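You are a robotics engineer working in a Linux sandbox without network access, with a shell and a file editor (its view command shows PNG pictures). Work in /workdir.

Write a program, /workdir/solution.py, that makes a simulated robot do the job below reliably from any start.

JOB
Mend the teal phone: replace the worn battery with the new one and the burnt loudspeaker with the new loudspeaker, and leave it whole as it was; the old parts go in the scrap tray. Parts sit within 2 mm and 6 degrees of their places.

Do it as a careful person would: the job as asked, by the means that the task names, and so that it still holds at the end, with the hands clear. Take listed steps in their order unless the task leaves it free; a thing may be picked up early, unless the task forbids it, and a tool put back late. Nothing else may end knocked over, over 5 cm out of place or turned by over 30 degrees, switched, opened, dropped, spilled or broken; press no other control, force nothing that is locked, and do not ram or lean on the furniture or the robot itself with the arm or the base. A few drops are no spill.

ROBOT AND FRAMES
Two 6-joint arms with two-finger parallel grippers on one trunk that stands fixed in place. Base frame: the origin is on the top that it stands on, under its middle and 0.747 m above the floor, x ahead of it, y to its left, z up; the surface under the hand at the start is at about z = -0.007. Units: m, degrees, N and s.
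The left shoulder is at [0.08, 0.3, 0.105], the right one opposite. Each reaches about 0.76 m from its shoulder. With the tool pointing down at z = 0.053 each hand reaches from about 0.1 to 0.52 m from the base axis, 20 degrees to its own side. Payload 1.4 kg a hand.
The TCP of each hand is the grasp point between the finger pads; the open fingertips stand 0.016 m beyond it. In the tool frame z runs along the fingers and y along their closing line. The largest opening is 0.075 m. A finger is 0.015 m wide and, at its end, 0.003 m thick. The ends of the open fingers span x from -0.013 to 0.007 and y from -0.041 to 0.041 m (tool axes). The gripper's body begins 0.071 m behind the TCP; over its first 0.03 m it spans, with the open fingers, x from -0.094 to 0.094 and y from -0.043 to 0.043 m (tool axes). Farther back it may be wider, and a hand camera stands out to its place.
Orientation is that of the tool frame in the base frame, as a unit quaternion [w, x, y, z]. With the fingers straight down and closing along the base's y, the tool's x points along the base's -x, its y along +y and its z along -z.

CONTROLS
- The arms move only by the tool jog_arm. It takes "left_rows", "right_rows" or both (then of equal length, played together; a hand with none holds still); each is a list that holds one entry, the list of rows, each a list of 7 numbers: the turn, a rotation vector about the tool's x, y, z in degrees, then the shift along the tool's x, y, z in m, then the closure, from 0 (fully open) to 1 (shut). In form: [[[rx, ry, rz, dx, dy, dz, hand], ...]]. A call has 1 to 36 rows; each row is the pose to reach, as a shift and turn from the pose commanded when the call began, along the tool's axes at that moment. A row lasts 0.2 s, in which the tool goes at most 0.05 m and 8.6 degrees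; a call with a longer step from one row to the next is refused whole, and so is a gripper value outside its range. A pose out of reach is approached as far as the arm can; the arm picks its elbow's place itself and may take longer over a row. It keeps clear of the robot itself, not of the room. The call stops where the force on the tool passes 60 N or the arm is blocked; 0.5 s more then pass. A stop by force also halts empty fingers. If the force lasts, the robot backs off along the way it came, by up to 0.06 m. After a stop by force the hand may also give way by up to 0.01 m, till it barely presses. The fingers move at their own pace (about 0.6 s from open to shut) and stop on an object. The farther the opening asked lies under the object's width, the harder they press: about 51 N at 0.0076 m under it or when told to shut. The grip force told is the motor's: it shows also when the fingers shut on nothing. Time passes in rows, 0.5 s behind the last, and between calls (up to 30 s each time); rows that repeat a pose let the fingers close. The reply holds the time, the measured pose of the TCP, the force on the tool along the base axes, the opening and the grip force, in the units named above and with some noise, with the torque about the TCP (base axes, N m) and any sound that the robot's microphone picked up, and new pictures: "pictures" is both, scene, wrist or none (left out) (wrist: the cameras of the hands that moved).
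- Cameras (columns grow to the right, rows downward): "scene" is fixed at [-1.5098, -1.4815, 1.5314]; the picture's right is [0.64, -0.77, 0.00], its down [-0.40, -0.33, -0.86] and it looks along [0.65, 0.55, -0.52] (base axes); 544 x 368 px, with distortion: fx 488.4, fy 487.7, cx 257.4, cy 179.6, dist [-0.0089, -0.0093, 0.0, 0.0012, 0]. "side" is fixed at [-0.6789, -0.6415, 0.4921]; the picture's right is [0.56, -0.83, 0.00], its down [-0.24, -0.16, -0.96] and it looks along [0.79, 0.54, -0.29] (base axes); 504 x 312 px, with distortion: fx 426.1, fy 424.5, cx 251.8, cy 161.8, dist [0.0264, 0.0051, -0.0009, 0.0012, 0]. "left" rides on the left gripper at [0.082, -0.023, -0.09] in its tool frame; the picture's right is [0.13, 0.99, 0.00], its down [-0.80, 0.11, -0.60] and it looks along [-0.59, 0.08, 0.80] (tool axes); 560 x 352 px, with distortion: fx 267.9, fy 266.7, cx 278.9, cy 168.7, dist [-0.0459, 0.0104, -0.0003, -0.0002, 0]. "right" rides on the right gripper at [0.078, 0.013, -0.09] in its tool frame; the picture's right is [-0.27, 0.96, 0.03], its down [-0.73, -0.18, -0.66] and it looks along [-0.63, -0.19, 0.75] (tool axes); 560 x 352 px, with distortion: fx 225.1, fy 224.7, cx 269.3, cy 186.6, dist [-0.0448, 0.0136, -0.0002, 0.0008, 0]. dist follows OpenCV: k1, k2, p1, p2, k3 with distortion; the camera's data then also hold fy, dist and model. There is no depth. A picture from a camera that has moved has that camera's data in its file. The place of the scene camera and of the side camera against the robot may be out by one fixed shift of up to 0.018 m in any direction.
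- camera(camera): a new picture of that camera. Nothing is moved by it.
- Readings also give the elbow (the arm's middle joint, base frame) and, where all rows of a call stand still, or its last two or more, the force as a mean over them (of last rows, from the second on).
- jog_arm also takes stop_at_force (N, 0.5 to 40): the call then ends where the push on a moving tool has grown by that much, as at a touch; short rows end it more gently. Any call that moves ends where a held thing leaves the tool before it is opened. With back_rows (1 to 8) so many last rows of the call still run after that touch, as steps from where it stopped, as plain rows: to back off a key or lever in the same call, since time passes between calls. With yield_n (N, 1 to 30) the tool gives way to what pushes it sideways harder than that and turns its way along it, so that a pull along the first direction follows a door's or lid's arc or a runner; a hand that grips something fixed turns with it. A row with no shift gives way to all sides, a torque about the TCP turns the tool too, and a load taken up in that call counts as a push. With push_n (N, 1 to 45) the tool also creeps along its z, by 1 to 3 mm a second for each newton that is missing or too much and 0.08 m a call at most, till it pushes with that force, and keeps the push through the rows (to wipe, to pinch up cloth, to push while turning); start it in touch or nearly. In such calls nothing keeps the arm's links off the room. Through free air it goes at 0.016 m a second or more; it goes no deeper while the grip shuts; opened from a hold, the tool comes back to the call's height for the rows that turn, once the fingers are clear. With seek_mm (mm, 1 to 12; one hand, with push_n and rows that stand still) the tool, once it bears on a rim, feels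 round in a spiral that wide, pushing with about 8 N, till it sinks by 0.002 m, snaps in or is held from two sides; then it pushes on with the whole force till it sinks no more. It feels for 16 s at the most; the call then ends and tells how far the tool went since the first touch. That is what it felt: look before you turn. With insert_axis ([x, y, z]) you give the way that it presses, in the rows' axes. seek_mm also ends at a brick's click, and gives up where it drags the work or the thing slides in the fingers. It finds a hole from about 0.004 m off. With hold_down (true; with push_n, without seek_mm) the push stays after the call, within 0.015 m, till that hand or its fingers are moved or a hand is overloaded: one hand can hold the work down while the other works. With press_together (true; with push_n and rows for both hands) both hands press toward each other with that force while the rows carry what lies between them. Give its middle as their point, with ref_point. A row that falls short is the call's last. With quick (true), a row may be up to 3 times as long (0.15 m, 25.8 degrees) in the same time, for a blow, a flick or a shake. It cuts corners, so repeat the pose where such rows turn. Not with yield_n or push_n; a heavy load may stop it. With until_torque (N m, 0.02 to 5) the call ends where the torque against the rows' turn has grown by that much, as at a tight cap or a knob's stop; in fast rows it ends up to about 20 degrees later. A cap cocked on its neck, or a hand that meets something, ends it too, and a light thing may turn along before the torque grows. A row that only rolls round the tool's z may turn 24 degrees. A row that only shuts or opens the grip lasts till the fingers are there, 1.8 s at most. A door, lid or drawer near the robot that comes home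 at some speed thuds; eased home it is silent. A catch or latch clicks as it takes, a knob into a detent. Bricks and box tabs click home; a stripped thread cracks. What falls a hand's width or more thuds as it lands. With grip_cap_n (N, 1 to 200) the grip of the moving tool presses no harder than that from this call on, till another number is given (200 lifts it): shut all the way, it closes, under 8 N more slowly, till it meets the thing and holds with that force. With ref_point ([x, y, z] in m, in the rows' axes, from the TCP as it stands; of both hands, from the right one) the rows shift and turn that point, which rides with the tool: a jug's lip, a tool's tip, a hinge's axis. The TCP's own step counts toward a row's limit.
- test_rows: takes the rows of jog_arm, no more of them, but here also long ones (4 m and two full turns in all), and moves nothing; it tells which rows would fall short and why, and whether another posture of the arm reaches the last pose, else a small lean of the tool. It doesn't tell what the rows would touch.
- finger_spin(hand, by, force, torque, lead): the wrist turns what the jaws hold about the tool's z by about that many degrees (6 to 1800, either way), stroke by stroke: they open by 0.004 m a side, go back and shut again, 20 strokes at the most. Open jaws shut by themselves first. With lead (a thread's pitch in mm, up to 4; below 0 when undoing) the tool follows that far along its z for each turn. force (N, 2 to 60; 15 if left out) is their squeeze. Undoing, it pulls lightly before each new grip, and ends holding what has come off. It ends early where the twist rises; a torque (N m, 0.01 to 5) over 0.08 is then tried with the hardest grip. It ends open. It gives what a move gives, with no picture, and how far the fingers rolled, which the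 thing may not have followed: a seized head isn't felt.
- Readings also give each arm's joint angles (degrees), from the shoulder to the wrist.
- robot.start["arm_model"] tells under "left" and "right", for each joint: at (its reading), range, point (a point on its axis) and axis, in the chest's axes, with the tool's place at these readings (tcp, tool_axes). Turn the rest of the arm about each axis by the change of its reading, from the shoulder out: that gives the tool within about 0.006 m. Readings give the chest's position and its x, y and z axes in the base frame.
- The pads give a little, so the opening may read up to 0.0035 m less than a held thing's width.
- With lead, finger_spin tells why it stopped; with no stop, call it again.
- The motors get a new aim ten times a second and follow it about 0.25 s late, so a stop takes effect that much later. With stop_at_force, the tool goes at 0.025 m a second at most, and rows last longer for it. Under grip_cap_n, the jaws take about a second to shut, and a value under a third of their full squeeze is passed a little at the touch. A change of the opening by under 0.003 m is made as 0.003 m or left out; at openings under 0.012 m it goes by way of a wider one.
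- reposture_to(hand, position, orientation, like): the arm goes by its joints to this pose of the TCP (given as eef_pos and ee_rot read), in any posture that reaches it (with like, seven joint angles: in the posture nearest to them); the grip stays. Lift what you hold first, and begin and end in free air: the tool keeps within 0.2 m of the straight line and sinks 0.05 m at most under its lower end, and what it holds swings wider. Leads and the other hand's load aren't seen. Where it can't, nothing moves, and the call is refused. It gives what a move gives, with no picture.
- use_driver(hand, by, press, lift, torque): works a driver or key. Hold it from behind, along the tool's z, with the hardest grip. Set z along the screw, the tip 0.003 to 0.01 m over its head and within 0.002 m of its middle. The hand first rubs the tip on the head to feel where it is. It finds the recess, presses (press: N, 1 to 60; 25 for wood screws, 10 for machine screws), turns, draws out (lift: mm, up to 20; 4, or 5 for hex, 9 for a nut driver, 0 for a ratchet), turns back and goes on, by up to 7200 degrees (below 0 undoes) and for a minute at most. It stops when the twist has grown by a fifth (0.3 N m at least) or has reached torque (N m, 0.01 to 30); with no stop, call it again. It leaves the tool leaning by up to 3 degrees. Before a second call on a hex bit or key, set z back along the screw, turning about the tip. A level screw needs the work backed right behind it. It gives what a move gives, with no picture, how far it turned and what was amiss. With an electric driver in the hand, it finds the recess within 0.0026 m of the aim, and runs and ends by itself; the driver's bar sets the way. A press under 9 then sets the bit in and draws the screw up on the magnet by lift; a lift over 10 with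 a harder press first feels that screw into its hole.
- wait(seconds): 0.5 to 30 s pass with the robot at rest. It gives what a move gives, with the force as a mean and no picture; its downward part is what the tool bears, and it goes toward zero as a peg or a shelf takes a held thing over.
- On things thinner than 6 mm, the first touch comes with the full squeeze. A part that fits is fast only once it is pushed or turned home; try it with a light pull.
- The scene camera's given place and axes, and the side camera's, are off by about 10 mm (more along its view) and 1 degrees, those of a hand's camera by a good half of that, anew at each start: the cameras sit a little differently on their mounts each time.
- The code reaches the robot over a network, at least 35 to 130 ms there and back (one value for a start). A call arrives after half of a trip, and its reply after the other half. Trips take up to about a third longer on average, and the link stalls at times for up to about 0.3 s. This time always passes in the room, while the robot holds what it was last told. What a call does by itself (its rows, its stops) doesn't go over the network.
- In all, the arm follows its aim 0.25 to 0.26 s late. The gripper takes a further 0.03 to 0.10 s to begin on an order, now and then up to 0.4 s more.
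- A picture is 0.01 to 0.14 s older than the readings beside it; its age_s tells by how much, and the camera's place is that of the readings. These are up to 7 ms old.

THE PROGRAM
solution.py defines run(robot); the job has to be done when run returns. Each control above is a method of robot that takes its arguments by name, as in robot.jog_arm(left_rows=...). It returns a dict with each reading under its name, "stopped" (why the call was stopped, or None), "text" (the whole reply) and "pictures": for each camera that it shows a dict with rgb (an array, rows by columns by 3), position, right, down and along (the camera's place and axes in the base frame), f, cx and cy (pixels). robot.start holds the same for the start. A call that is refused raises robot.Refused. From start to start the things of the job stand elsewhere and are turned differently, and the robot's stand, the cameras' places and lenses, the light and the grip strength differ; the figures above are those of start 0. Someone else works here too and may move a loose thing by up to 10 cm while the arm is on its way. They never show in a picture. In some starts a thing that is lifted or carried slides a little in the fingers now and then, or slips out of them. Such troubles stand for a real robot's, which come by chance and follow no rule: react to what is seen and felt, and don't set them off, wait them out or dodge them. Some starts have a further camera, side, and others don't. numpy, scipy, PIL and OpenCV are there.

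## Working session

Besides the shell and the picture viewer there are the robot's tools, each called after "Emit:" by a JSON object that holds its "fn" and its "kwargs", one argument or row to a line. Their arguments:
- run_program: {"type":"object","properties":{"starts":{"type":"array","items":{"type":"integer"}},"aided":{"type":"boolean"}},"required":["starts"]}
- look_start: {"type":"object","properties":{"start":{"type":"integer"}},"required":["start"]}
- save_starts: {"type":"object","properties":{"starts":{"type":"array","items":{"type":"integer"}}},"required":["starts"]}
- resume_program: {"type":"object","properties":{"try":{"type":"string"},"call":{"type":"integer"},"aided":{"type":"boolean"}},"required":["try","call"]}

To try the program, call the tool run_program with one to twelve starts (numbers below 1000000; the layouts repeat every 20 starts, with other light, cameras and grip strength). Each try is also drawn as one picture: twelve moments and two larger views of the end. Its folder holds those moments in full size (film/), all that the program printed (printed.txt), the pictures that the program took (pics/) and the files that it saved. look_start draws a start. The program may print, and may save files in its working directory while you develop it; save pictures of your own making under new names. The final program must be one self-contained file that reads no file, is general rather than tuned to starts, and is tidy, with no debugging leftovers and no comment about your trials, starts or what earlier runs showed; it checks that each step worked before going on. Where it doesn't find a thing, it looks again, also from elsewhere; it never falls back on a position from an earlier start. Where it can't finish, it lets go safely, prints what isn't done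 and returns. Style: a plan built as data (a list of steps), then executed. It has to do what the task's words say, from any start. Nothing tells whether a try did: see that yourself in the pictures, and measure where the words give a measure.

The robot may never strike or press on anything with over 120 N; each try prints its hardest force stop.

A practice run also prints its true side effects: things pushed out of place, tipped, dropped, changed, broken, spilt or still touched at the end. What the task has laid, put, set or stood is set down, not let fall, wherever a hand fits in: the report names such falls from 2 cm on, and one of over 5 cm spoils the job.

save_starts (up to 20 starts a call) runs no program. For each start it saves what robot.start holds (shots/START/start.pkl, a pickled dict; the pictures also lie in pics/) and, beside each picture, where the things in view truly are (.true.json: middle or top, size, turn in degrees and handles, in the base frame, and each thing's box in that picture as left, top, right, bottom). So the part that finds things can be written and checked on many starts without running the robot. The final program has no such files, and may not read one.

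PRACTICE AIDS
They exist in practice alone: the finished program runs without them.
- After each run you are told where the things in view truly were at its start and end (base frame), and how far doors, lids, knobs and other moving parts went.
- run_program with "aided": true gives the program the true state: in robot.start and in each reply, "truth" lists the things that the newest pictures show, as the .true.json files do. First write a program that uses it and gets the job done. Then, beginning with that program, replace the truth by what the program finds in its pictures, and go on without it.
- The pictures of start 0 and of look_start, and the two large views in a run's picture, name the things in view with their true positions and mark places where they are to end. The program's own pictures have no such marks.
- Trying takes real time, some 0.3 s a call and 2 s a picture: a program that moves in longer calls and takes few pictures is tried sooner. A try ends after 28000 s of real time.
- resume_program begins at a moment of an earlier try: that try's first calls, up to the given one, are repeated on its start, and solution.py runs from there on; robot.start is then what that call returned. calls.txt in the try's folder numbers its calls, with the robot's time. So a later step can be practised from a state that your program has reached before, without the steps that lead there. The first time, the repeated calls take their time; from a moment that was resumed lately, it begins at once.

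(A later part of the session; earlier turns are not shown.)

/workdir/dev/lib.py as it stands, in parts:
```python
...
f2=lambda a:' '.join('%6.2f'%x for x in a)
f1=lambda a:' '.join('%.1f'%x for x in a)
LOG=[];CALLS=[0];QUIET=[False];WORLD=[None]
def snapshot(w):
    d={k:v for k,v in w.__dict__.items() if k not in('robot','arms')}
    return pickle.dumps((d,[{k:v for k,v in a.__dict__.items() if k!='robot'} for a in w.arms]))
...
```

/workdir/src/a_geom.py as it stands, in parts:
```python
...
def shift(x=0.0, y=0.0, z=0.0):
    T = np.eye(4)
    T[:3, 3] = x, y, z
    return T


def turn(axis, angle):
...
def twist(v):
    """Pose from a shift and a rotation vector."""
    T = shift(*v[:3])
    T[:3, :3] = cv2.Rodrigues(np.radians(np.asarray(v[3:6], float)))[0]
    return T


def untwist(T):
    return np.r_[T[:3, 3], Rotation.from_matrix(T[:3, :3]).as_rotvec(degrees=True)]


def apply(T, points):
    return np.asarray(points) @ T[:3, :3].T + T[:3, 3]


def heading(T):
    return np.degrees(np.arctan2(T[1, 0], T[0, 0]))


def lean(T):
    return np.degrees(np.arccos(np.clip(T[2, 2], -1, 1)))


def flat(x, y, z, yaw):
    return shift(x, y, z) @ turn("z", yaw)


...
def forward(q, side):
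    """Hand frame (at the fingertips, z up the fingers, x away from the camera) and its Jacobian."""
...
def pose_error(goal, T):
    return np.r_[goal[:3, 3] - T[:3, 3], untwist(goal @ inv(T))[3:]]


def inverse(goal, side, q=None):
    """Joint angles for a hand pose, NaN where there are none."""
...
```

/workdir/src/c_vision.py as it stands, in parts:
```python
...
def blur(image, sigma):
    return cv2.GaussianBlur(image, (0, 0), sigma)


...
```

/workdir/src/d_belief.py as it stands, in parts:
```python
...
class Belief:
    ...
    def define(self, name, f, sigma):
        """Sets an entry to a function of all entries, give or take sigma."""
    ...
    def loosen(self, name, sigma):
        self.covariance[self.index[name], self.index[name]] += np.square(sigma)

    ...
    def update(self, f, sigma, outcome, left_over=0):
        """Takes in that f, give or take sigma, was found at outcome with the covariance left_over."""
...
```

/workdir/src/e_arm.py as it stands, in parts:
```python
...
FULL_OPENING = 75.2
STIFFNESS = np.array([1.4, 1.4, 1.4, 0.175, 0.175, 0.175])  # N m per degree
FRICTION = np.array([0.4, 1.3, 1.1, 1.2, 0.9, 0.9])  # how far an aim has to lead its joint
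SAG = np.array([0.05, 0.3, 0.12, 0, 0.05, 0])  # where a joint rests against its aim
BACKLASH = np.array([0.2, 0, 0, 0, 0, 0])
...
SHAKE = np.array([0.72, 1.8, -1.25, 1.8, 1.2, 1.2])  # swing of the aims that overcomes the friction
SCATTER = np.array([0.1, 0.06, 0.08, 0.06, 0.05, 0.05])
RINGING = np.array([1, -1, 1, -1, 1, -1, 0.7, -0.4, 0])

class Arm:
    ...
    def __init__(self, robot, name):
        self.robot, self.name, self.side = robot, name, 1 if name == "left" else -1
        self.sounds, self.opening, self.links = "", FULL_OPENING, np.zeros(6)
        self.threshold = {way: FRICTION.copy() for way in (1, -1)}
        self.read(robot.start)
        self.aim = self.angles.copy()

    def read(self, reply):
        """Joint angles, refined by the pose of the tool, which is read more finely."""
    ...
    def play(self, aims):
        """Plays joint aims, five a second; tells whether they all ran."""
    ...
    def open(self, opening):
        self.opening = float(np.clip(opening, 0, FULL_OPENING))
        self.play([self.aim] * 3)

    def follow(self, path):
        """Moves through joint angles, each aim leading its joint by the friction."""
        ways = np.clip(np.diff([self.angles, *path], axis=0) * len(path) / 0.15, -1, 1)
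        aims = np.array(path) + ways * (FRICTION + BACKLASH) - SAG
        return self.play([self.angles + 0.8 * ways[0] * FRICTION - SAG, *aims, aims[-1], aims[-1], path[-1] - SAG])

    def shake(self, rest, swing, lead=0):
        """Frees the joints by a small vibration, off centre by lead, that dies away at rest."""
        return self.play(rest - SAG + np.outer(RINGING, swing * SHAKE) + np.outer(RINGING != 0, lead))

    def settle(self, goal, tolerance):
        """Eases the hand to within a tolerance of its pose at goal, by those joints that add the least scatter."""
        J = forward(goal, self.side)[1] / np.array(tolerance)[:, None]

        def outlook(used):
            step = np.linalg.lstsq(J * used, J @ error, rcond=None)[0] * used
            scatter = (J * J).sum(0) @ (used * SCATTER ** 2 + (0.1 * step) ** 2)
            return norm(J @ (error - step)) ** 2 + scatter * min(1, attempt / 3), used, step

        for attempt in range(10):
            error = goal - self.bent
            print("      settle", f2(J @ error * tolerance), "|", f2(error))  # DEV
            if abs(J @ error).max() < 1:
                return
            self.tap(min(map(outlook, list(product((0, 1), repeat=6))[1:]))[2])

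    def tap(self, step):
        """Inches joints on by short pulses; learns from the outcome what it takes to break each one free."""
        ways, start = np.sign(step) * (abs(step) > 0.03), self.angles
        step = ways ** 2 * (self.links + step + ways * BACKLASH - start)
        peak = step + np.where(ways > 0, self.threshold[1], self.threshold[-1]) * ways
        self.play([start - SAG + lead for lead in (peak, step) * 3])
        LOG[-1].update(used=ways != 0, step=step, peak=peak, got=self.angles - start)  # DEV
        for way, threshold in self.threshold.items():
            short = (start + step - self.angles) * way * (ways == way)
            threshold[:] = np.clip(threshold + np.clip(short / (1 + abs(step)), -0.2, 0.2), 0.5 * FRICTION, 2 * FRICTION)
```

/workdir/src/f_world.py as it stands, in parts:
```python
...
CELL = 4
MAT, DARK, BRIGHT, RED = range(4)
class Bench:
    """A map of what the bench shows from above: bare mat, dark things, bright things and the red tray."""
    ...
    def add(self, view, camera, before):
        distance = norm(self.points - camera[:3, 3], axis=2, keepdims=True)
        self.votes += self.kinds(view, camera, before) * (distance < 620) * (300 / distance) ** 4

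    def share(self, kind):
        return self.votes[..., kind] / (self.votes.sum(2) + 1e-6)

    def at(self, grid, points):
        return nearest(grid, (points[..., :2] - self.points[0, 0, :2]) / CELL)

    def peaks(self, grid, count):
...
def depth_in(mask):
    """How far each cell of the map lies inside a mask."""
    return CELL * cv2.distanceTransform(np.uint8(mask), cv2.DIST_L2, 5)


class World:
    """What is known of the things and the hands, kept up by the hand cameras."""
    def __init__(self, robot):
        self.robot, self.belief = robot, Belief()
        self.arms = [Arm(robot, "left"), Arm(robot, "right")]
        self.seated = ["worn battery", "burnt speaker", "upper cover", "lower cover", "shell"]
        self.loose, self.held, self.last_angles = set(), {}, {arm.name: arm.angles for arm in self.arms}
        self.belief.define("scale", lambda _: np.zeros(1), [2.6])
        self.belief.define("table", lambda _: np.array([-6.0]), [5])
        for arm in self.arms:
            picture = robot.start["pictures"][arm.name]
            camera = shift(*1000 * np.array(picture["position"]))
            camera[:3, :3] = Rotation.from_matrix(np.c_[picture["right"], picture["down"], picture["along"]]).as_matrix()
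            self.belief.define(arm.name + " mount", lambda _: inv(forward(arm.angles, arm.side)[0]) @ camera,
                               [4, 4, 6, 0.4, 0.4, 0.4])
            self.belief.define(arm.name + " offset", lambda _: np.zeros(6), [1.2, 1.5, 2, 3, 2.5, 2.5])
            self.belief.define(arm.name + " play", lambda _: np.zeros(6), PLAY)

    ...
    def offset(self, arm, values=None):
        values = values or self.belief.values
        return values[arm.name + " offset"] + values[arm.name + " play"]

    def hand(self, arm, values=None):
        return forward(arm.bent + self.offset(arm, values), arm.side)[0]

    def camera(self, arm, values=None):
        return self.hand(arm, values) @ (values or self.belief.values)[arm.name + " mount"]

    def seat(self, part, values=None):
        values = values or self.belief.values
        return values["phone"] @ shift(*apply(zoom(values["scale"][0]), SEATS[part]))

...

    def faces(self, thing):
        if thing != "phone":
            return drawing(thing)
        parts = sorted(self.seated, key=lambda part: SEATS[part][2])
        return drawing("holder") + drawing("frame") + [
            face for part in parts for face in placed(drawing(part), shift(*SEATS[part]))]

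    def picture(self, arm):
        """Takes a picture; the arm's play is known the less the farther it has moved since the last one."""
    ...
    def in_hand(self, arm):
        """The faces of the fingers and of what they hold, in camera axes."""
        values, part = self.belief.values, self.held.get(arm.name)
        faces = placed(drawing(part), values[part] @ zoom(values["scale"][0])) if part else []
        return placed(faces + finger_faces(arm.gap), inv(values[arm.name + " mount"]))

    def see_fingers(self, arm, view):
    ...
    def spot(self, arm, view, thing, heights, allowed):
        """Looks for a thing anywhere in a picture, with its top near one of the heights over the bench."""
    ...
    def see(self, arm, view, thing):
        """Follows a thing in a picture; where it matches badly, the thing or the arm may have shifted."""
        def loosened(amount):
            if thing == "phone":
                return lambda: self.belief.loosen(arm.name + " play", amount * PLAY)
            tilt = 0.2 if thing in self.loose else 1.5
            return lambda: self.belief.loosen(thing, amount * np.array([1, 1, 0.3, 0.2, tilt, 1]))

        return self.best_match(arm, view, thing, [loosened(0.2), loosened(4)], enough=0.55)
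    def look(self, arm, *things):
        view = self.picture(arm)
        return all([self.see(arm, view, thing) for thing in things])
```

```bash
cd /workdir/src; python3 - <<'E'
import re
s=open('e_arm.py').read()
s=s.replace('''SCATTER = np.array([0.1, 0.06, 0.08, 0.06, 0.05, 0.05])
''','''BREAKAWAY = np.array([0.45, 2.25, 1.15, 1.3, 1.35, 0.9])  # height of a short pulse that just moves a joint
SCATTER = np.array([0.1, 0.06, 0.08, 0.06, 0.05, 0.05])  # how far a joint strays from where a pulse should take it
''')
s=s.replace('{way: FRICTION.copy() for way in (1, -1)}','{way: BREAKAWAY.copy() for way in (1, -1)}')
s=s.replace('0.5 * FRICTION, 2 * FRICTION)','0.5 * BREAKAWAY, 1.5 * BREAKAWAY)')
s=s.replace('''    def shake(self, rest, swing, lead=0):
        """Frees the joints by a small vibration, off centre by lead, that dies away at rest."""
        return self.play(rest - SAG + np.outer(RINGING, swing * SHAKE) + np.outer(RINGING != 0, lead))
''','''    def shake(self, rest, swing):
        """Frees the joints of their friction by a small vibration that dies away at rest."""
        return self.play(rest - SAG + np.outer(RINGING, swing * SHAKE))
''')
s=s.replace('''            self.tap(min(map(outlook, list(product((0, 1), repeat=6))[1:]))[2])''','''            choices = product((0, 1) if abs(error[0]) > 1.25 * BACKLASH[0] else (0,), *[(0, 1)] * 5)
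            self.tap(min(map(outlook, list(choices)[1:]))[2])''')
s=s.replace("for attempt in range(10):","for attempt in range(8):")
open('e_arm.py','w').write(s)

s=open('f_world.py').read()
s=s.replace('''            tilt = 0.2 if thing in self.loose else 1.5
            return lambda: self.belief.loosen(thing, amount * np.array([1, 1, 0.3, 0.2, tilt, 1]))
''','''            sigma = [1, 1, 0.3, 0.2, 0.2, 1] if thing in self.loose else self.along_hand(thing, [1, 0.1, 0.3, 0.2, 1.5, 0.3])
            return lambda: self.belief.loosen(thing, amount * np.array(sigma))
''')
s=s.replace('''    def faces(self, thing):''','''    def along_hand(self, part, sigma):
        """An uncertainty along the axes of a hand, in the axes of the part that it holds."""
        return (np.reshape(sigma, (2, 3)) @ abs(self.belief.values[part][:3, :3])).ravel()

    def attach(self, arm, part):
        """Notes that the fingers have shut on a part, which sets it square between them."""
        def hold(values):
            x, _, z, _, pitch, _ = untwist(inv(self.hand(arm, values)) @ self.pose(part, values) @ inv(square))
            return twist([x, 0, z, 0, pitch, 0]) @ square

        square = turn("z", 90 * round(heading(inv(self.hand(arm)) @ self.pose(part)) / 90))
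        self.belief.define(part, hold, np.zeros(6))
        self.belief.loosen(part, self.along_hand(part, [0.7, 0.2, 0.4, 0.7, 1.5, 0.5]))
        self.seated = [other for other in self.seated if other != part]
        self.loose.discard(part)
        self.held[arm.name] = part

    def detach(self, arm):
        """Notes that a hand's part now lies loose about where it was held."""
        part = self.held[arm.name]
        self.belief.define(part, lambda values: self.pose(part, values), [1, 1, 1, 1.5, 1.5, 1.5])
        self.loose.add(self.held.pop(arm.name))

    def faces(self, thing):''')
s=s.replace('''        self.belief.define("table", lambda _: np.array([-6.0]), [5])
''','''        self.belief.define("table", lambda _: np.array([-6.0]), [5])
        self.bench, self.tray = Bench(self.table + 10), None
''')
open('f_world.py','w').write(s)
E
cat > g_motion.py <<'E'


# ------------------------------------------------------------------------------------------ motion

WRIST = np.array([44, 0, 181.5])
CARRY_HEIGHT = 58
PARKED = 45
ROUGH = np.array([1.0, 1.0, 1.2, 1.2, 1.2, 1.0])
EXACT = np.array([0.3, 0.3, 0.5, 0.8, 0.8, 0.3])


class Setback(Exception):
    """Something has not gone as it should."""


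def require(condition, complaint):
    if not condition:
        raise Setback(complaint)


def within_limits(q):
    return bool(np.all((q > JOINT_LOW) & (q < JOINT_HIGH)))


def angles_for(world, arm, pose):
    """The joint readings at which the hand is at a pose."""
    return inverse(pose, arm.side) - world.offset(arm)


def reach(arm, xy):
    return norm(np.asarray(xy)[:2] - (60, 300 * arm.side))


def raised(world, pose):
    return shift(z=max(0, world.table + CARRY_HEIGHT - pose[2, 3])) @ pose


def drawn_back(world, xy):
    """A place, or the nearest one that lies no farther out than the phone, behind which tall things stand."""
    if "phone" not in world.belief.values:
        return xy
    phone = world.pose("phone")
    outward = phone[:2, 0] * np.sign(phone[0, 0])
    return xy - outward * max(0, (xy - phone[:2, 3]) @ outward - 50)


def line(arm, start, end, pace):
    """Joint angles that take the wrist along a straight line, pace millimetres a row."""
    a, b = forward(start, arm.side)[0], forward(end, arm.side)[0]
    rows, path = int(max(norm(b[:3, 3] - a[:3, 3]) / pace, abs(end - start).max() / 8) + 0.99), []
    for t in np.arange(1, rows + 1) / max(rows, 1):
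        q = start + t * (end - start)
        T = forward(q, arm.side)[0]
        straight = inverse(shift(*apply(a + t * (b - a), WRIST) - apply(T, WRIST)) @ T, arm.side, q)
        path.append(np.clip(q if np.isnan(straight).any() else straight, JOINT_LOW, JOINT_HIGH))
    return path


def check_hold(world, arm):
    part = world.held.get(arm.name)
    if part and arm.gap < GRIPS[part].width * world.size - 5:
        world.detach(arm)
        raise Setback(f"the {part} slipped out of the fingers")


def move(world, arm, *poses, pace=30):
    """Goes to the last pose by way of those before it that the arm reaches."""
    path, stations = [arm.angles], [angles_for(world, arm, pose) for pose in poses]
    require(not np.isnan(stations[-1]).any(), "a place is out of reach")
    for q in stations:
        path += [] if np.isnan(q).any() else line(arm, path[-1], q, pace)
    if len(path) > 1:
        arm.follow(path[1:])
    check_hold(world, arm)
    require(abs(arm.angles - path[-1]).max() < 6, f"the {arm.name} arm was stopped on its way")


def travel(world, arm, pose):
    """Goes up and across to a pose in free air."""
    start, end = raised(world, world.hand(arm)), raised(world, pose)
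    detour = [shift(*drawn_back(world, T[:2, 3]) - T[:2, 3]) @ T for T in (start, end)]
    move(world, arm, start, *detour * int(norm(end[:2, 3] - start[:2, 3]) > 90), end)


def post(arm, bearing):
    """A high pose near the shoulder, turned outward by bearing."""
    return shift(60, 300 * arm.side) @ turn("z", bearing * arm.side) @ shift(170, 0, 135)


def park(world, arm):
    if norm(world.hand(arm)[:3, 3] - post(arm, PARKED)[:3, 3]) > 40:
        travel(world, arm, post(arm, PARKED))


def bring_over(world, arm, pose):
    """Brings one hand over a pose, with the other one out of its way."""
    park(world, world.arms[arm is world.arms[0]])
    travel(world, arm, pose)


def lookout(world, arm, xy, height=100):
    """A pose from which the camera sees a place on the bench, or as near to one as the arm gets."""
    bearing = np.degrees(np.arctan2(xy[1] - 300 * arm.side, xy[0] - 60))
    for short in range(0, 600, 20):
        distance = max(reach(arm, xy) - short - 15, 170)
        pose = flat(60, 300 * arm.side, world.table + height, bearing) @ flat(distance, 0, 0, -0.3 * bearing)
        pose = pose @ turn("y", -min(short / 3, 24))
        if within_limits(angles_for(world, arm, pose)):
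            return pose
    return post(arm, 0)


def align(world, arm, goal, things, tolerance):
    """Looks and corrects in turn till the hand is at goal(), a pose that goes with the things in view."""
    for _ in range(6):
        angles = angles_for(world, arm, goal())
        require(abs(angles - arm.angles).max() < 15, "a place is out of reach")
        arm.settle(angles, tolerance)
        check_hold(world, arm)
        require(world.look(arm, *things), f"lost sight of the {things[-1]}")
        print("      ALIGN", f2(pose_error(goal(), world.hand(arm))))  # DEV
        if np.all(abs(pose_error(goal(), world.hand(arm))) < 1.5 * tolerance):
            return


def push(world, arm, way, forces):
    """Presses (way -1) or pulls (way 1) straight along the vertical with each force in turn; gives the travel."""
    start = arm.angles
    J = forward(start + world.offset(arm), arm.side)[1]
    step, per_newton = np.linalg.solve(J, [0, 0, way, 0, 0, 0]), way * np.degrees(J[2]) / 1000 / STIFFNESS
    arm.sounds = ""
    for force in forces:
        if way < 0:
            arm.shake(start + 4 * step + force * per_newton, 0.7)
        else:
            arm.play([start - SAG + 6 * step + force * per_newton * [1, 1, 1, 0, 0, 0]])
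        print("      PUSH", way * force, f2(J @ (arm.angles - start)), arm.sounds)  # DEV
        yield way * J[2] @ (arm.angles - start)


def lower(world, arm):
    """Lowers the hand gently till what it holds rests on something."""
    for _ in range(10):
        if next(push(world, arm, -1, [1.5])) < 2:
            return
    raise Setback("found nothing to set a part down on")
E
cat > h_search.py <<'E'


# ------------------------------------------------------------------------------------------ search


def nearer_arm(world, xy):
    return min(world.arms, key=lambda arm: reach(arm, xy))


def look_at(world, xy):
    """Has the nearer hand take a picture of a place on the bench."""
    arm = nearer_arm(world, xy)
    if arm.name not in world.held:
        arm.opening = FULL_OPENING
    bring_over(world, arm, lookout(world, arm, xy))
    return arm, world.picture(arm)


def chart(world, arm, bearings):
    """Swings a hand round its shoulder and enters what it sees in the map of the bench."""
    for bearing in bearings:
        travel(world, arm, post(arm, bearing))
        view = world.picture(arm)
        world.bench.add(view, world.camera(arm), world.in_hand(arm))
    return view


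def survey(world):
    """Learns where the cameras sit against the fingers and roughly maps the bench."""
    for arm in world.arms:
        seen = []
        for arm.opening, bearings in ((FULL_OPENING, [0]), (50, [-65, -35]), (25, [PARKED])):
            seen.append(world.see_fingers(arm, chart(world, arm, bearings)))
        require(any(seen), f"the {arm.name} camera doesn't show its fingers")


def find_phone(world):
    x, y = world.bench.points[..., 0], world.bench.points[..., 1]
    likely = blur(world.bench.share(DARK) - world.bench.share(BRIGHT), 30 / CELL) * (abs(x - 320) < 150) * (abs(y) < 250)
    for xy in world.bench.peaks(likely, 4):
        for _ in range(2):
            found = world.spot(*look_at(world, xy), "phone", [HEIGHT["phone"]], lambda p: norm(p[..., :2] - xy, axis=-1) < 100)
            if not found:
                break
            xy = world.pose("phone")[:2, 3]
        else:
            return
    raise Setback("the phone is nowhere to be seen")


def calibrate(world):
    """Learns the errors of both arms from views of the phone, then maps the bench anew."""
    xy = world.pose("phone")[:2, 3]
    world.bench = Bench(world.table + 10)
    for arm in sorted(world.arms, key=lambda arm: reach(arm, xy)):
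        arm.opening, seen = FULL_OPENING, []
        for height, swing in ((110, 0), (80, 25), (65, -25)):
            pose = lookout(world, arm, xy, height) @ turn("z", swing * arm.side)
            if within_limits(angles_for(world, arm, pose)):
                bring_over(world, arm, pose)
                seen.append(world.look(arm, "phone"))
        require(any(seen), f"the {arm.name} camera doesn't show the phone")
        chart(world, arm, [-65, -35, -5, 20, PARKED])


def chart_tray(world, bench):
    """Takes the tray's pose from a map, if the whole tray shows in it."""
    red = cv2.morphologyEx(np.uint8(bench.share(RED) > 0.5), cv2.MORPH_OPEN, np.ones((4, 4)))
    if red.sum() * CELL ** 2 < 2000:
        world.tray = None
        return False
    cells = bench.points[red > 0][:, :2]
    middle = bench.peaks(blur(np.float32(red), 50 / CELL), 1)[0]
    middle, sides, yaw = cv2.minAreaRect(cells[norm(cells - middle, axis=1) < 150])
    world.tray = flat(*middle, world.table + 4, yaw + 90 * (sides[1] > sides[0]))
    print("      TRAY", f1(middle), f1(sides), yaw)  # DEV
    return 135 < max(sides) < 205 and 100 < min(sides) < 160


def see_tray(world, arm, view):
    bench = Bench(world.table + 22)
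    bench.add(view, world.camera(arm), world.in_hand(arm))
    return chart_tray(world, bench)


def find_tray(world):
    if world.tray is None:
        chart_tray(world, world.bench)
    for xy in SWEEP:
        if see_tray(world, *look_at(world, drawn_back(world, xy if world.tray is None else world.tray[:2, 3]))):
            return
    raise Setback("the scrap tray is nowhere to be seen")


SWEEP = np.array([(x, y) for y in (330, 170, 10, -150, -310) for x in (220, 370)], float)


def haunts(world, part):
    """The places to look for a part, the likeliest first."""
    if part in world.belief.values:
        xy = world.pose(part)[:2, 3]
        yield from [xy] + [drawn_back(world, xy + step) for step in ((-60, 0), (0, 70), (0, -70))]
    yield from [world.pose(other)[:2, 3] for other in sorted(world.loose) if other.startswith("new")]
    bright = world.bench.share(BRIGHT)
    islands = blur(bright, 25 / CELL) - 1.5 * blur(1 - world.bench.share(MAT), 70 / CELL)
    yield from [drawn_back(world, xy) for xy in world.bench.peaks(islands, 2) + list(SWEEP)]


def find(world, part):
    """Looks for a loose part, from one place after another."""
    def allowed(points):
        taken = [norm(points[..., :2] - world.pose(other)[:2, 3], axis=-1) < 15 for other in world.loose - {part}]
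        return (world.bench.at(cluttered, points) < 70) & (norm(points[..., :2] - xy, axis=-1) < 170) & ~np.any(taken, 0)

    cluttered = depth_in(world.bench.share(BRIGHT) > 0.3)
    for xy in list(haunts(world, part)):
        if world.spot(*look_at(world, xy), part, [16.5 if part.startswith("new") else 9], allowed):
            world.loose.add(part)
            return
    raise Setback(f"the {part} is nowhere to be seen")
E
cat > i_skills.py <<'E'


# ---------------------------------------------------------------------------------------- handling

# The hand's turn against the part, the width between the fingers, how deep they go, the room beside each of them,
# and how high over its seat the part comes to rest before it is pressed home.
Grip = namedtuple("Grip", "yaw width depth room proud")
GRIPS = {"shell": Grip(0, 61.65, 5.5, 6, 2.0),
         "upper cover": Grip(0, 56, 3.2, 5, 1.5), "lower cover": Grip(0, 56, 3.2, 5, 1.5),
         "worn battery": Grip(0, 50, 2.4, 3.5, 1.3), "new battery": Grip(0, 50, 2.4, 5, 1.3),
         "burnt speaker": Grip(90, 13.6, 2.5, 2.2, 1.3), "new speaker": Grip(90, 13.6, 2.4, 2.2, 1.3)}
PAD_GIVE = 0.85
Route = namedtuple("Route", "arm hold goal")


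def holds(part):
    """Poses of a hand on a part, in the part's axes; a leaning hand reaches farther."""
    grip = GRIPS[part]
    for pitch, yaw in product((0, 6, 12, 18, 24), (grip.yaw, grip.yaw + 180)):
        yield flat(0, 0, -grip.depth, yaw) @ shift(pitch / 8 - 4.5) @ turn("y", -pitch) @ shift(6)


def radius(part):
    return np.hypot(*SLABS[part][MAIN[part]][2:4]) / 2


def strain(world, arm, pose):
    """How awkward a hand pose is; infinite where the arm can't get to it from above."""
    if not 170 < reach(arm, pose[:, 3]) < 560:
        return np.inf
    angles = [angles_for(world, arm, T) for T in (pose, raised(world, pose))]
    if not all(map(within_limits, angles)):
        return np.inf
    return ((angles[1][2] - 100) / 50) ** 2 + (angles[1][3] / 84) ** 12 + (angles[1][5] / 95) ** 4


def best_route(world, part, start, goals):
    """The easiest way to take a part from start to one of the goals (pose and cost) in one hold, or None."""
    options = [(arm, hold) for arm in world.arms for hold in holds(part)]
    if start is None:
        options = [(arm, inv(world.belief.values[part])) for arm in world.arms if world.held.get(arm.name) == part]
    best, least = None, np.inf
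    for arm, hold in options:
        taking = 0 if start is None else strain(world, arm, start @ hold) + lean(hold) / 8
        for goal, cost in goals:
            if taking + cost < least:
                cost += taking + strain(world, arm, goal @ hold)
                if cost < least:
                    best, least = Route(arm, hold, goal), cost
    return best


def clearance(world, part):
    """For each cell of the map, how far it is from anything but bare mat and the part."""
    room = depth_in(cv2.medianBlur(np.uint8(world.bench.share(MAT) > 0.5), 5))
    for other in (world.loose - {part}) | {"phone"}:
        x, y = abs(apply(inv(world.pose(other)), world.bench.points)[..., :2].T)
        length, width = SLABS["holder"][0][2:4] if other == "phone" else SLABS[other][MAIN[other]][2:4]
        room = np.minimum(room, np.hypot(np.maximum(x - length / 2, 0), np.maximum(y - width / 2, 0)).T)
    return room


def free_places(world, part):
    """Poses on bare mat for a part, each with a cost, the best first."""
    points, room = world.bench.points[::6, ::6], clearance(world, part)[::6, ::6]
    spare, places = room - max(radius(part), 38), []
    for (x, y, _), left in zip(points[spare > 5], spare[spare > 5]):
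        if x > 140 and norm(drawn_back(world, np.array([x + 50, y])) - (x + 50, y)) < 1:
            cost = max(0, 40 - left) / 12 + norm((x, y) - world.pose("phone")[:2, 3]) / 250
            places += [(flat(x, y, world.table + HEIGHT[part], yaw), cost) for yaw in range(0, 360, 45)]
    return sorted(places, key=lambda place: place[1])


def tray_places(world, part):
    """Poses in the scrap tray, at the end that has the more room."""
    def room(xyz):
        return min([norm(world.pose(other)[:3, 3] - xyz) for other in world.loose - {part}] + [60])

    ends = apply(world.tray, [(way * (45 - radius(part) / 2), 0, HEIGHT[part]) for way in (1, -1)])
    return [(flat(*xyz, yaw), (60 - room(xyz)) / 5) for xyz in ends for yaw in range(0, 360, 30)]


def seat_places(world, part):
    return [(world.seat(part), 0)]


def take(world, part, route):
    """Grips a part, pulls it out of the phone if it sits there, and lifts it."""
    def over(height):
        return lambda: shift(z=height) @ world.pose(part) @ route.hold

    arm, grip, seated = route.arm, GRIPS[part], part in world.seated
    guide = ["phone" if seated else part]
    arm.opening = min(grip.width * world.size + 2 * grip.room + 10, FULL_OPENING)
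    bring_over(world, arm, over(0)())
    require(world.look(arm, *guide), f"the {guide[0]} isn't where it was")
    arm.opening = min(grip.width * world.size + 2 * grip.room, FULL_OPENING)
    move(world, arm, over(grip.depth + 9)(), pace=12)
    require(world.look(arm, *guide), f"the {guide[0]} isn't where it was")
    align(world, arm, over(grip.depth + 2.5), guide, ROUGH)
    align(world, arm, over(0), guide, ROUGH * [1, 1, 0.3, 1, 1, 1])
    arm.open(0)
    expected = grip.width * world.size - PAD_GIVE
    print("      GAP", part, arm.gap, expected, world.size)  # DEV
    require(abs(arm.gap - expected) < 1.5 + 0.03 * expected, f"the fingers missed the {part}")
    if part == "shell":
        world.belief.update(lambda values: grip.width * (1 + values["scale"] / 100) - PAD_GIVE, [0.25], arm.gap)
    world.look(arm, *guide)
    too_deep = pose_error(over(0)(), world.hand(arm))[2]
    print("      GRIPPED", f2(pose_error(over(0)(), world.hand(arm))), world.size)  # DEV
    require(abs(too_deep) < 0.4 + 0.25 * grip.depth, f"the fingers sit badly on the {part}")
    world.attach(arm, part)
    if seated:
        free = any(rise > 4 or "pop" in arm.sounds for rise in push(world, arm, 1, range(2, 25, 2)))
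        if not free or arm.gap < expected - 4 and "pop" not in arm.sounds:
            world.seated.append(world.held.pop(arm.name))
            raise Setback(f"the {part} didn't come off")
    move(world, arm, shift(z=3) @ raised(world, world.hand(arm)), pace=12)
    require(world.look(arm, part), f"the {part} doesn't show in the hand")


def let_go(world, arm):
    """Opens the fingers a little and lifts the hand clear."""
    part = world.held.get(arm.name)
    arm.play([arm.angles - SAG] * 2)
    if part:
        world.detach(arm)
    if arm.opening == 0:
        arm.open(arm.gap + 2 * (GRIPS[part].room if part else 2.5))
    move(world, arm, raised(world, world.hand(arm)), pace=8)


def fetch(world, part, places):
    """Takes a part in a hold that reaches one of its places; where none does, it changes hold on the bench."""
    for _ in range(5):
        start = None if part in world.held.values() else world.pose(part)
        goals = places(world, part)
        route = best_route(world, part, start, goals)
        if route and start is None:
            return route
        if route:
            take(world, part, route)
            continue
        route = stopover(world, part, start, goals)
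        if start is not None:
            take(world, part, route)
        lay_on_bench(world, part, route)
    raise Setback(f"no hold takes the {part} to its place")


def stopover(world, part, start, goals):
    """A route to a free place from which a part can go on to its goals, or else to the place nearest to them."""
    def onward(pose):
        return min([strain(world, arm, pose @ hold) + cost for arm, hold, cost in last_holds] + [np.inf])

    last_holds = [(arm, hold, lean(hold) / 8 + min(strain(world, arm, goal @ hold) for goal, _ in goals[:24]))
                  for arm in world.arms for hold in holds(part)]
    last_holds = sorted(last_holds, key=lambda option: option[2])[:2]
    places = [(pose, cost + min(onward(pose), 20 + abs(pose_error(goals[0][0], pose)).sum() / 30))
              for pose, cost in free_places(world, part)[:900]]
    route = best_route(world, part, start, sorted(places, key=lambda place: place[1]))
    require(route, f"the {part} is out of reach")
    return route


def set_down(world, part, route):
    arm = route.arm
    move(world, arm, shift(z=7) @ route.goal @ inv(world.belief.values[part]), pace=12)
    lower(world, arm)
    print("      LAID", f2(pose_error(route.goal, world.pose(part))))  # DEV
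    let_go(world, arm)
    return world.look(arm, part)


def lay_on_bench(world, part, route):
    arm = route.arm
    bring_over(world, arm, route.goal @ inv(world.belief.values[part]))
    kinds = world.bench.kinds(view := world.picture(arm), world.camera(arm), world.in_hand(arm))
    below = kinds[norm(world.bench.points[..., :2] - route.goal[:2, 3], axis=2) < max(radius(part), 38)].sum(0)
    print("      BELOW", below)  # DEV
    if below[MAT] < 0.75 * below.sum():
        world.bench.add(view, world.camera(arm), world.in_hand(arm))
        raise Setback(f"something lies where the {part} was to go")
    world.see(arm, view, part)
    require(set_down(world, part, route), f"the {part} doesn't lie where it was set down")


def set_aside(world, part):
    if part not in world.loose or clearance(world, part).max() < 0:
        lay_on_bench(world, part, fetch(world, part, free_places))


def scrap(world, part):
    route = fetch(world, part, tray_places)
    for _ in range(4):
        bring_over(world, route.arm, shift(z=70) @ route.goal @ route.hold)
        if not see_tray(world, route.arm, world.picture(route.arm)):
            find_tray(world)
        route = fetch(world, part, tray_places)
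        if abs(pose_error(route.goal, world.pose(part))[[0, 1, 5]]).max() < 12:
            set_down(world, part, route)
            return
    raise Setback("the scrap tray doesn't stay in sight")


def install(world, part):
    def over(height):
        return lambda: shift(z=height) @ world.seat(part) @ inv(world.belief.values[part])

    arm, proud, things = fetch(world, part, seat_places).arm, GRIPS[part].proud, ["phone", part]
    bring_over(world, arm, over(0)())
    for _ in range(4):
        require(world.look(arm, *things), f"lost sight of the phone or the {part}")
        align(world, arm, over(proud + 6), things, ROUGH)
        align(world, arm, over(proud + 1.5), things, EXACT)
        print("      BEFORE", f2(untwist(inv(world.seat(part)) @ world.pose(part))))  # DEV
        for _ in push(world, arm, -1, (1, 4, 8, 12, 16, 20, 25, 30)):
            world.look(arm, *things)  # DEV
            print("      AT", f2(untwist(inv(world.seat(part)) @ world.pose(part))))  # DEV
            if "snap" in arm.sounds:
                arm.play([arm.angles - SAG] * 2)  # DEV
                world.look(arm, *things)  # DEV
                print("      HOME", part, f2(untwist(inv(world.seat(part)) @ world.pose(part))))  # DEV
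                let_go(world, arm)
                world.loose.remove(part)
                world.seated.append(part)
                return
        move(world, arm, over(proud + 7)(), pace=4)
    raise Setback(f"the {part} doesn't snap in")
E
cat > ../solution.py <<'E'
import sys;sys.path.insert(0,'/workdir/dev')
from lib import *
STEPS=[(survey,),(find_phone,),(calibrate,),(find_tray,),(find,'new battery'),(find,'new speaker'),
 (set_aside,'shell'),(set_aside,'upper cover'),(set_aside,'lower cover'),(scrap,'worn battery'),(scrap,'burnt speaker'),
 (install,'new battery'),(install,'new speaker'),(install,'upper cover'),(install,'lower cover'),(install,'shell')]
@logged
def run(robot):
    w=World(robot);WORLD[0]=w
    for f,*a in STEPS:
        print('STEP',f.__name__,a,'call',CALLS[0],'cpu %.0f'%time.process_time());LOG.append(dict(kind='step',call=CALLS[0],world=snapshot(w)))
        f(w,*a)
        print('STATE',{k:f1(untwist(w.pose(k))) for k in w.loose|({'phone'}&set(w.belief.values))},'scale %.3f table %.1f'%(w.size,w.table),[f1(w.belief.values[n+' offset']) for n in('left','right')])
E
cd ..; python3 -c "import solution"; python3 --version
```

```text
Python 3.13.15
```

Emit:
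{"fn": "run_program", "kwargs": {
  "starts": [13]
}}

```text
start 13: the program crashed; ended at 134 s after 88 calls; force stops 0; side effects: ph frame is still touched; ph shell is still touched; picture: runs/021_start13/film.png
truly, at the start (base frame, m): phone frame middle [0.343, -0.093, 0.028], turned -94.0 degrees; battery middle [0.333, 0.131, 0.011], turned -74.0 degrees; loudspeaker middle [0.338, 0.073, 0.011], turned 106.0 degrees; back shell middle [0.343, -0.093, 0.031], turned -94.0 degrees; scrap top [0.324, -0.414, 0.0], turned -95.0 degrees; scrap tray middle [0.324, -0.414, 0.009], turned -95.0 degrees; parts rest middle [0.337, 0.108, 0.002], turned -79.0 degrees; shell carton middle [0.631, 0.373, 0.083], turned -75.0 degrees; shell carton middle [0.633, 0.379, 0.048], turned -70.0 degrees; shell carton middle [0.634, 0.385, 0.014], turned -77.0 degrees; leaflet middle [0.547, -0.023, 0.126], turned -95.0 degrees; air duster can middle [0.586, -0.589, 0.082], turned -44.0 degrees
truly, at the end (base frame, m): phone frame middle [0.343, -0.093, 0.028], turned -94.0 degrees; battery middle [0.333, 0.131, 0.011], turned -74.0 degrees; loudspeaker middle [0.338, 0.073, 0.011], turned 106.0 degrees; back shell middle [0.343, -0.093, 0.031], turned -94.0 degrees; scrap top [0.324, -0.414, 0.0], turned -95.0 degrees; parts rest middle [0.337, 0.108, 0.002], turned -79.0 degrees; leaflet middle [0.547, -0.023, 0.126], turned -95.0 degrees; scrap tray middle [0.324, -0.414, 0.009], turned -95.0 degrees
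Traceback (most recent call last):
  File "/workdir/dev/lib.py", line 50, in run
    try: main(robot)
         ~~~~^^^^^^^
  File "solution.py", line 11, in run
    f(w,*a)
    ~^^^^^^
  File "/workdir/src/i_skills.py", line 190, in set_aside
    lay_on_bench(world, part, fetch(world, part, free_places))
                              ~~~~~^^^^^^^^^^^^^^^^^^^^^^^^^^
  File "/workdir/src/i_skills.py", line 142, in fetch
    take(world, part, route)
    ~~~~^^^^^^^^^^^^^^^^^^^^
  File "/workdir/src/i_skills.py", line 117, in take
    raise Setback(f"the {part} didn't come off")
lib.Setback: the shell didn't come off
```

```bash
cd /workdir; grep -v "picture\|fit new" runs/021_start13/trace.txt | cut -c1-210 | grep -v "play .* n\([89]\|[1-3][0-9]\) " | head -150
```

```text
STEP survey [] call 0 cpu 0
      fit fingers        -8.13   8.84   2.94  -0.30  -0.14   0.20   0.00 score 0.72 share 1.00
      fit fingers        -0.11   0.04   0.25  -0.07  -0.04  -0.09   0.00 score 0.76 share 1.00
      fit fingers        -0.15   0.03   0.03   0.06  -0.03  -0.04   0.00 score 0.73 share 1.00
      fit fingers        -6.84   0.96   2.48  -0.43  -0.42  -0.33   0.00 score 0.61 share 1.00
      fit fingers        -0.07  -0.01   0.04  -0.08  -0.02  -0.15   0.00 score 0.71 share 1.00
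      fit fingers        -0.26  -0.00   0.26  -0.05  -0.07   0.03   0.00 score 0.59 share 1.00
STATE {} scale 1.000 table -6.0 ['0.0 0.0 0.0 0.0 0.0 0.0', '0.0 0.0 0.0 0.0 0.0 0.0']
STEP find_phone [] call 16 cpu 1
      fit phone           3.49   1.14  -5.80   0.86   1.06   1.64  -0.65 score 0.73 share 0.97
      fit phone          -3.52  -1.11  -5.81  -0.86  -1.06   1.61  -0.65 score 0.64 share 0.97
      fit phone          -6.20  -1.31  -1.99   0.28   0.46   1.30  -0.29 score 0.29 share 0.80
      fit phone           6.03   1.37  -1.70  -0.36  -0.29   1.34  -0.25 score 0.27 share 0.77
      fit phone          -3.43   0.90   0.95   1.78  -2.51  -3.09  -0.67 score 0.13 share 0.78
      fit phone           1.39   5.11   4.34  -1.58   3.27  -7.71  -0.35 score 0.14 share 0.91
   #19 play r n6 t35 p 333.5 -104.5 86.3 | dq -0.2 0.5 0.4 -0.0 -0.1 0.0 | F 0.3 0.2 0.4 | gap 75.0 
      fit phone          -1.52  -1.13   0.50   0.23  -0.22   1.61  -0.09 score 0.68 share 0.99
      fit phone           1.49   1.14   0.52  -0.22   0.18   1.61  -0.09 score 0.60 share 0.99
      fit phone          -0.63 -16.27   0.32  -0.06   0.06  12.39  -0.22 score 0.08 share 0.88
      fit phone          14.81  20.61   3.42   0.24  -0.21   7.42  -1.06 score 0.09 share 0.83
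      fit phone          -6.08  -3.86   3.13  -0.66   0.23   1.41  -0.76 score 0.26 share 0.87
      fit phone           0.95   3.48   1.28   0.97  -0.16   1.49  -0.38 score 0.31 share 0.85
STATE {'phone': '347.3 -99.0 33.2 0.1 -0.1 -8.2'} scale 0.992 table -7.0 ['0.0 0.0 0.0 0.0 0.0 0.0', '0.0 -0.4 -0.4 0.8 1.3 -0.2']
STEP calibrate [] call 20 cpu 5
   #21 play r n6 t38 p 335.3 -102.1 98.5 | dq -0.0 0.5 -0.1 -0.0 -0.1 -0.0 | F 1.3 0.9 0.3 | gap 75.0 
      fit phone          -0.84   0.34   0.36  -0.00   0.02   0.10  -0.27 score 0.70 share 0.98
      fit phone          -0.25   0.95   1.74  -0.16   0.06   0.21  -0.66 score 0.70 share 0.99
      fit phone          -0.51   0.11   1.44   0.36   0.01  -0.05  -0.15 score 0.62 share 0.89
      fit phone           2.77  11.51  -0.46   2.01   0.24   0.54  -0.00 score 0.59 share 0.96
      fit phone          -4.06  -2.70  -0.47  -0.06  -0.13  -0.71   0.31 score 0.57 share 0.83
      fit phone           1.17   1.88   0.55  -0.20   0.15   0.34   0.10 score 0.60 share 0.86
STATE {'phone': '348.3 -101.8 33.4 0.1 0.0 -5.2'} scale 0.981 table -6.4 ['0.5 0.1 -0.1 -1.5 -0.9 0.8', '-0.4 -0.3 -0.0 0.3 1.4 -3.4']
STEP find_tray [] call 52 cpu 6
      TRAY 331.8 -424.5 174.3 130.3 85.03025817871094
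      TRAY 324.5 -421.4 169.2 121.4 84.2894058227539
STATE {'phone': '348.3 -101.8 33.4 0.1 0.0 -5.2'} scale 0.981 table -6.4 ['0.5 0.1 -0.1 -1.5 -0.9 0.8', '-0.4 -0.3 -0.0 0.3 1.4 -3.4']
STEP find ['new battery'] call 54 cpu 6
STATE {'new battery': '340.8 127.2 7.5 0.4 -0.3 15.2', 'phone': '348.4 -101.8 33.3 0.1 0.0 -5.3'} scale 0.981 table -6.5 ['0.5 0.1 -0.1 -1.4 -1.0 0.8', '-0.4 -0.3 -0.0 0.3 1.4 -3.4']
STEP find ['new speaker'] call 57 cpu 7
   #58 play l n7 t96 p 325.6 146.9 95.4 | dq -0.4 0.1 0.2 0.1 0.2 -0.1 | F 1.3 -0.2 1.1 | gap 75.0 
STATE {'new speaker': '342.6 62.8 7.0 -0.8 0.9 -166.2', 'new battery': '341.0 126.9 7.5 0.4 -0.3 15.2', 'phone': '348.5 -101.9 33.3 0.1 0.0 -5.3'} scale 0.980 table -6.5 ['0.5 0.2 -0.2 -1.5 -1.0 0.7', '-0.4 -0.
STEP set_aside ['shell'] call 59 cpu 10
      fit phone           0.17  -1.78   0.62  -0.20   0.03  -0.18  -0.30 score 0.67 share 0.97
   #63 play r n6 t109 p 346.4 -93.0 43.9 | dq 0.2 0.2 -0.1 0.3 -0.3 0.1 | F -1.2 -1.3 -0.9 | gap 72.0 
      fit phone          -1.27   1.12  -0.16  -0.11   0.31   0.25   0.13 score 0.66 share 0.95
      settle   0.08  -0.46  -8.81  -0.37  -0.04   0.24 |   0.11   0.54   1.23  -1.61   0.34  -0.13
   #65 play r n6 t111 p 346.9 -93.0 36.2 | dq 0.0 0.4 -0.3 0.4 -0.1 0.0 | F 0.5 0.5 0.1 | gap 72.0 
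      settle  -0.26  -0.40  -1.03  -0.22  -0.23   0.06 |   0.11  -0.13   0.39  -0.34   0.30   0.06
      fit phone          -0.02   0.44   0.42   0.00   0.04  -0.01  -0.11 score 0.65 share 0.95
      ALIGN  -0.14   0.04  -0.59  -0.17  -0.25   0.04
      settle  -0.26  -0.03  -8.59  -0.17  -0.25   0.04 |   0.15   0.25   1.57  -1.96   0.27   0.10
   #67 play r n6 t113 p 346.8 -93.4 28.1 | dq -0.0 0.3 0.1 0.1 -0.0 0.0 | F 0.0 0.4 -0.2 | gap 72.0 
      settle   0.11  -0.10  -0.42  -0.31  -0.16   0.05 |   0.15   0.05  -0.01  -0.02   0.35   0.10
   #68 play r n6 t115 p 346.8 -92.9 27.4 | dq 0.2 0.3 0.2 -0.1 0.1 0.0 | F 0.0 -0.2 -0.8 | gap 72.0 
      settle  -0.48  -0.07   0.36  -0.29   0.01   0.05 |   0.15   0.04  -0.15   0.27   0.25   0.09
   #69 play r n6 t117 p 346.6 -92.8 27.4 | dq 0.0 0.3 0.1 -0.1 0.1 -0.0 | F 0.7 0.8 0.4 | gap 72.0 
      settle  -0.24  -0.13   0.28  -0.33  -0.04   0.05 |   0.15   0.06  -0.17   0.25   0.30   0.10
      fit phone           0.06   0.27   0.54   0.05   0.12   0.00  -0.23 score 0.57 share 0.94
      ALIGN  -0.06   0.11   0.82  -0.26  -0.05   0.04
      settle  -0.08   0.10   0.80  -0.26  -0.05   0.04 |   0.14   0.04  -0.27   0.32   0.25   0.10
   #71 play r n6 t119 p 346.4 -92.7 27.3 | dq 0.1 0.3 0.3 -0.2 0.0 0.0 | F -0.2 0.2 -0.5 | gap 72.0 
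      settle   0.01   0.06   0.97  -0.25  -0.12   0.05 |   0.14  -0.02  -0.24   0.28   0.28   0.09
   #72 play r n6 t121 p 346.1 -93.0 27.5 | dq 0.0 0.2 0.4 -0.2 0.0 -0.0 | F -0.8 -0.4 -0.2 | gap 72.0 
      settle   0.44   0.29   0.84  -0.23  -0.17   0.04 |   0.14   0.04  -0.30   0.23   0.29   0.10
   #73 play r n6 t122 p 347.0 -93.4 28.5 | dq -0.1 0.3 0.0 0.1 0.1 -0.0 | F -0.8 -0.5 0.3 | gap 72.0 
      settle   0.02   0.14  -0.35  -0.23  -0.14  -0.00 |   0.14   0.02   0.01  -0.05   0.27   0.15
      fit phone          -0.46  -0.19   0.02  -0.05   0.20   0.05  -0.05 score 0.60 share 0.94
      ALIGN  -0.40  -0.04  -0.33  -0.26  -0.03   0.03
   #75 play r n3 t124 p 347.2 -92.9 28.6 | dq -0.1 0.3 0.0 0.0 -0.0 -0.0 | F 1.3 -0.3 -0.2 | gap 58.6 
      GAP shell 58.6 59.12111350627176 0.9727674534675064
      fit phone           0.12   0.16   0.10   0.01   0.04   0.04  -0.02 score 0.61 share 0.89
      GRIPPED  -0.97  -0.21   0.43  -0.36  -0.02   0.06 0.9657786692935706
   #77 play r n1 t125 p 346.6 -93.6 29.0 | dq -0.0 1.1 1.3 -1.0 0.0 0.0 | F -1.5 -0.8 -2.0 | gap 58.6 
      PUSH 2  -0.64  -0.70   0.39  -0.07   0.18  -0.08 
   #78 play r n1 t126 p 346.5 -93.4 29.2 | dq 0.0 1.5 1.6 -1.0 0.0 0.0 | F -1.6 -1.5 -3.0 | gap 58.6 
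      PUSH 4  -0.76  -0.44   0.54  -0.07   0.16  -0.05 
   #79 play r n1 t127 p 346.9 -93.4 29.4 | dq -0.0 2.0 1.9 -1.0 0.0 0.0 | F -0.1 0.9 -5.9 | gap 58.6 
      PUSH 6  -0.31  -0.47   0.76  -0.00   0.09  -0.09 
   #80 play r n1 t128 p 347.0 -93.4 29.6 | dq -0.0 2.4 2.1 -1.0 0.0 0.0 | F -1.8 0.7 -7.6 | gap 58.6 
      PUSH 8  -0.23  -0.42   0.95  -0.00   0.09  -0.08 
   #81 play r n1 t129 p 346.8 -93.1 29.8 | dq 0.0 2.9 2.5 -1.0 0.0 -0.0 | F -1.4 -0.1 -7.2 | gap 58.6 
      PUSH 10  -0.41  -0.17   1.13  -0.00   0.05  -0.00 
   #82 play r n1 t129 p 347.3 -93.2 30.1 | dq -0.0 3.3 2.7 -1.0 -0.0 0.0 | F 0.2 1.2 -8.0 | gap 58.6 
      PUSH 12   0.07  -0.22   1.50   0.07  -0.03  -0.08 
   #83 play r n1 t130 p 347.2 -93.2 30.3 | dq -0.0 3.8 3.0 -1.0 -0.0 0.0 | F -2.9 0.7 -11.0 | gap 58.6 
      PUSH 14   0.00  -0.21   1.64   0.08  -0.03  -0.08 
   #84 play r n1 t131 p 347.5 -93.1 30.4 | dq -0.0 4.2 3.3 -1.0 -0.0 0.0 | F -0.8 1.9 -11.1 | gap 58.6 
      PUSH 16   0.31  -0.14   1.81   0.11  -0.08  -0.09 
   #85 play r n1 t132 p 347.6 -93.4 30.7 | dq -0.1 4.6 3.6 -1.0 0.0 0.0 | F -3.0 -0.3 -13.5 | gap 58.6 
      PUSH 18   0.36  -0.47   2.06   0.10  -0.11  -0.12 
   #86 play r n1 t133 p 347.5 -93.4 30.9 | dq -0.1 5.1 3.9 -0.9 0.0 0.0 | F -3.9 -0.3 -16.7 | gap 58.6 
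      PUSH 20   0.24  -0.45   2.30   0.08  -0.07  -0.11 
   #87 play r n1 t134 p 347.4 -93.1 31.1 | dq 0.0 5.6 4.1 -0.9 0.0 -0.0 | F -2.4 1.1 -17.1 | gap 58.6 
      PUSH 22   0.17  -0.10   2.46   0.09  -0.11  -0.02 
   #88 play r n1 t134 p 347.4 -93.2 31.3 | dq -0.0 6.0 4.4 -0.9 -0.0 0.0 | F -3.9 -0.4 -19.4 | gap 58.6 
      PUSH 24   0.17  -0.20   2.68   0.12  -0.10  -0.09 
Traceback (most recent call last):
  File "/workdir/dev/lib.py", line 50, in run
    try: main(robot)
         ~~~~^^^^^^^
  File "solution.py", line 11, in run
    f(w,*a)
    ~^^^^^^
  File "/workdir/src/i_skills.py", line 190, in set_aside
    lay_on_bench(world, part, fetch(world, part, free_places))
                              ~~~~~^^^^^^^^^^^^^^^^^^^^^^^^^^
  File "/workdir/src/i_skills.py", line 142, in fetch
    take(world, part, route)
    ~~~~^^^^^^^^^^^^^^^^^^^^
  File "/workdir/src/i_skills.py", line 117, in take
    raise Setback(f"the {part} didn't come off")
lib.Setback: the shell didn't come off
```

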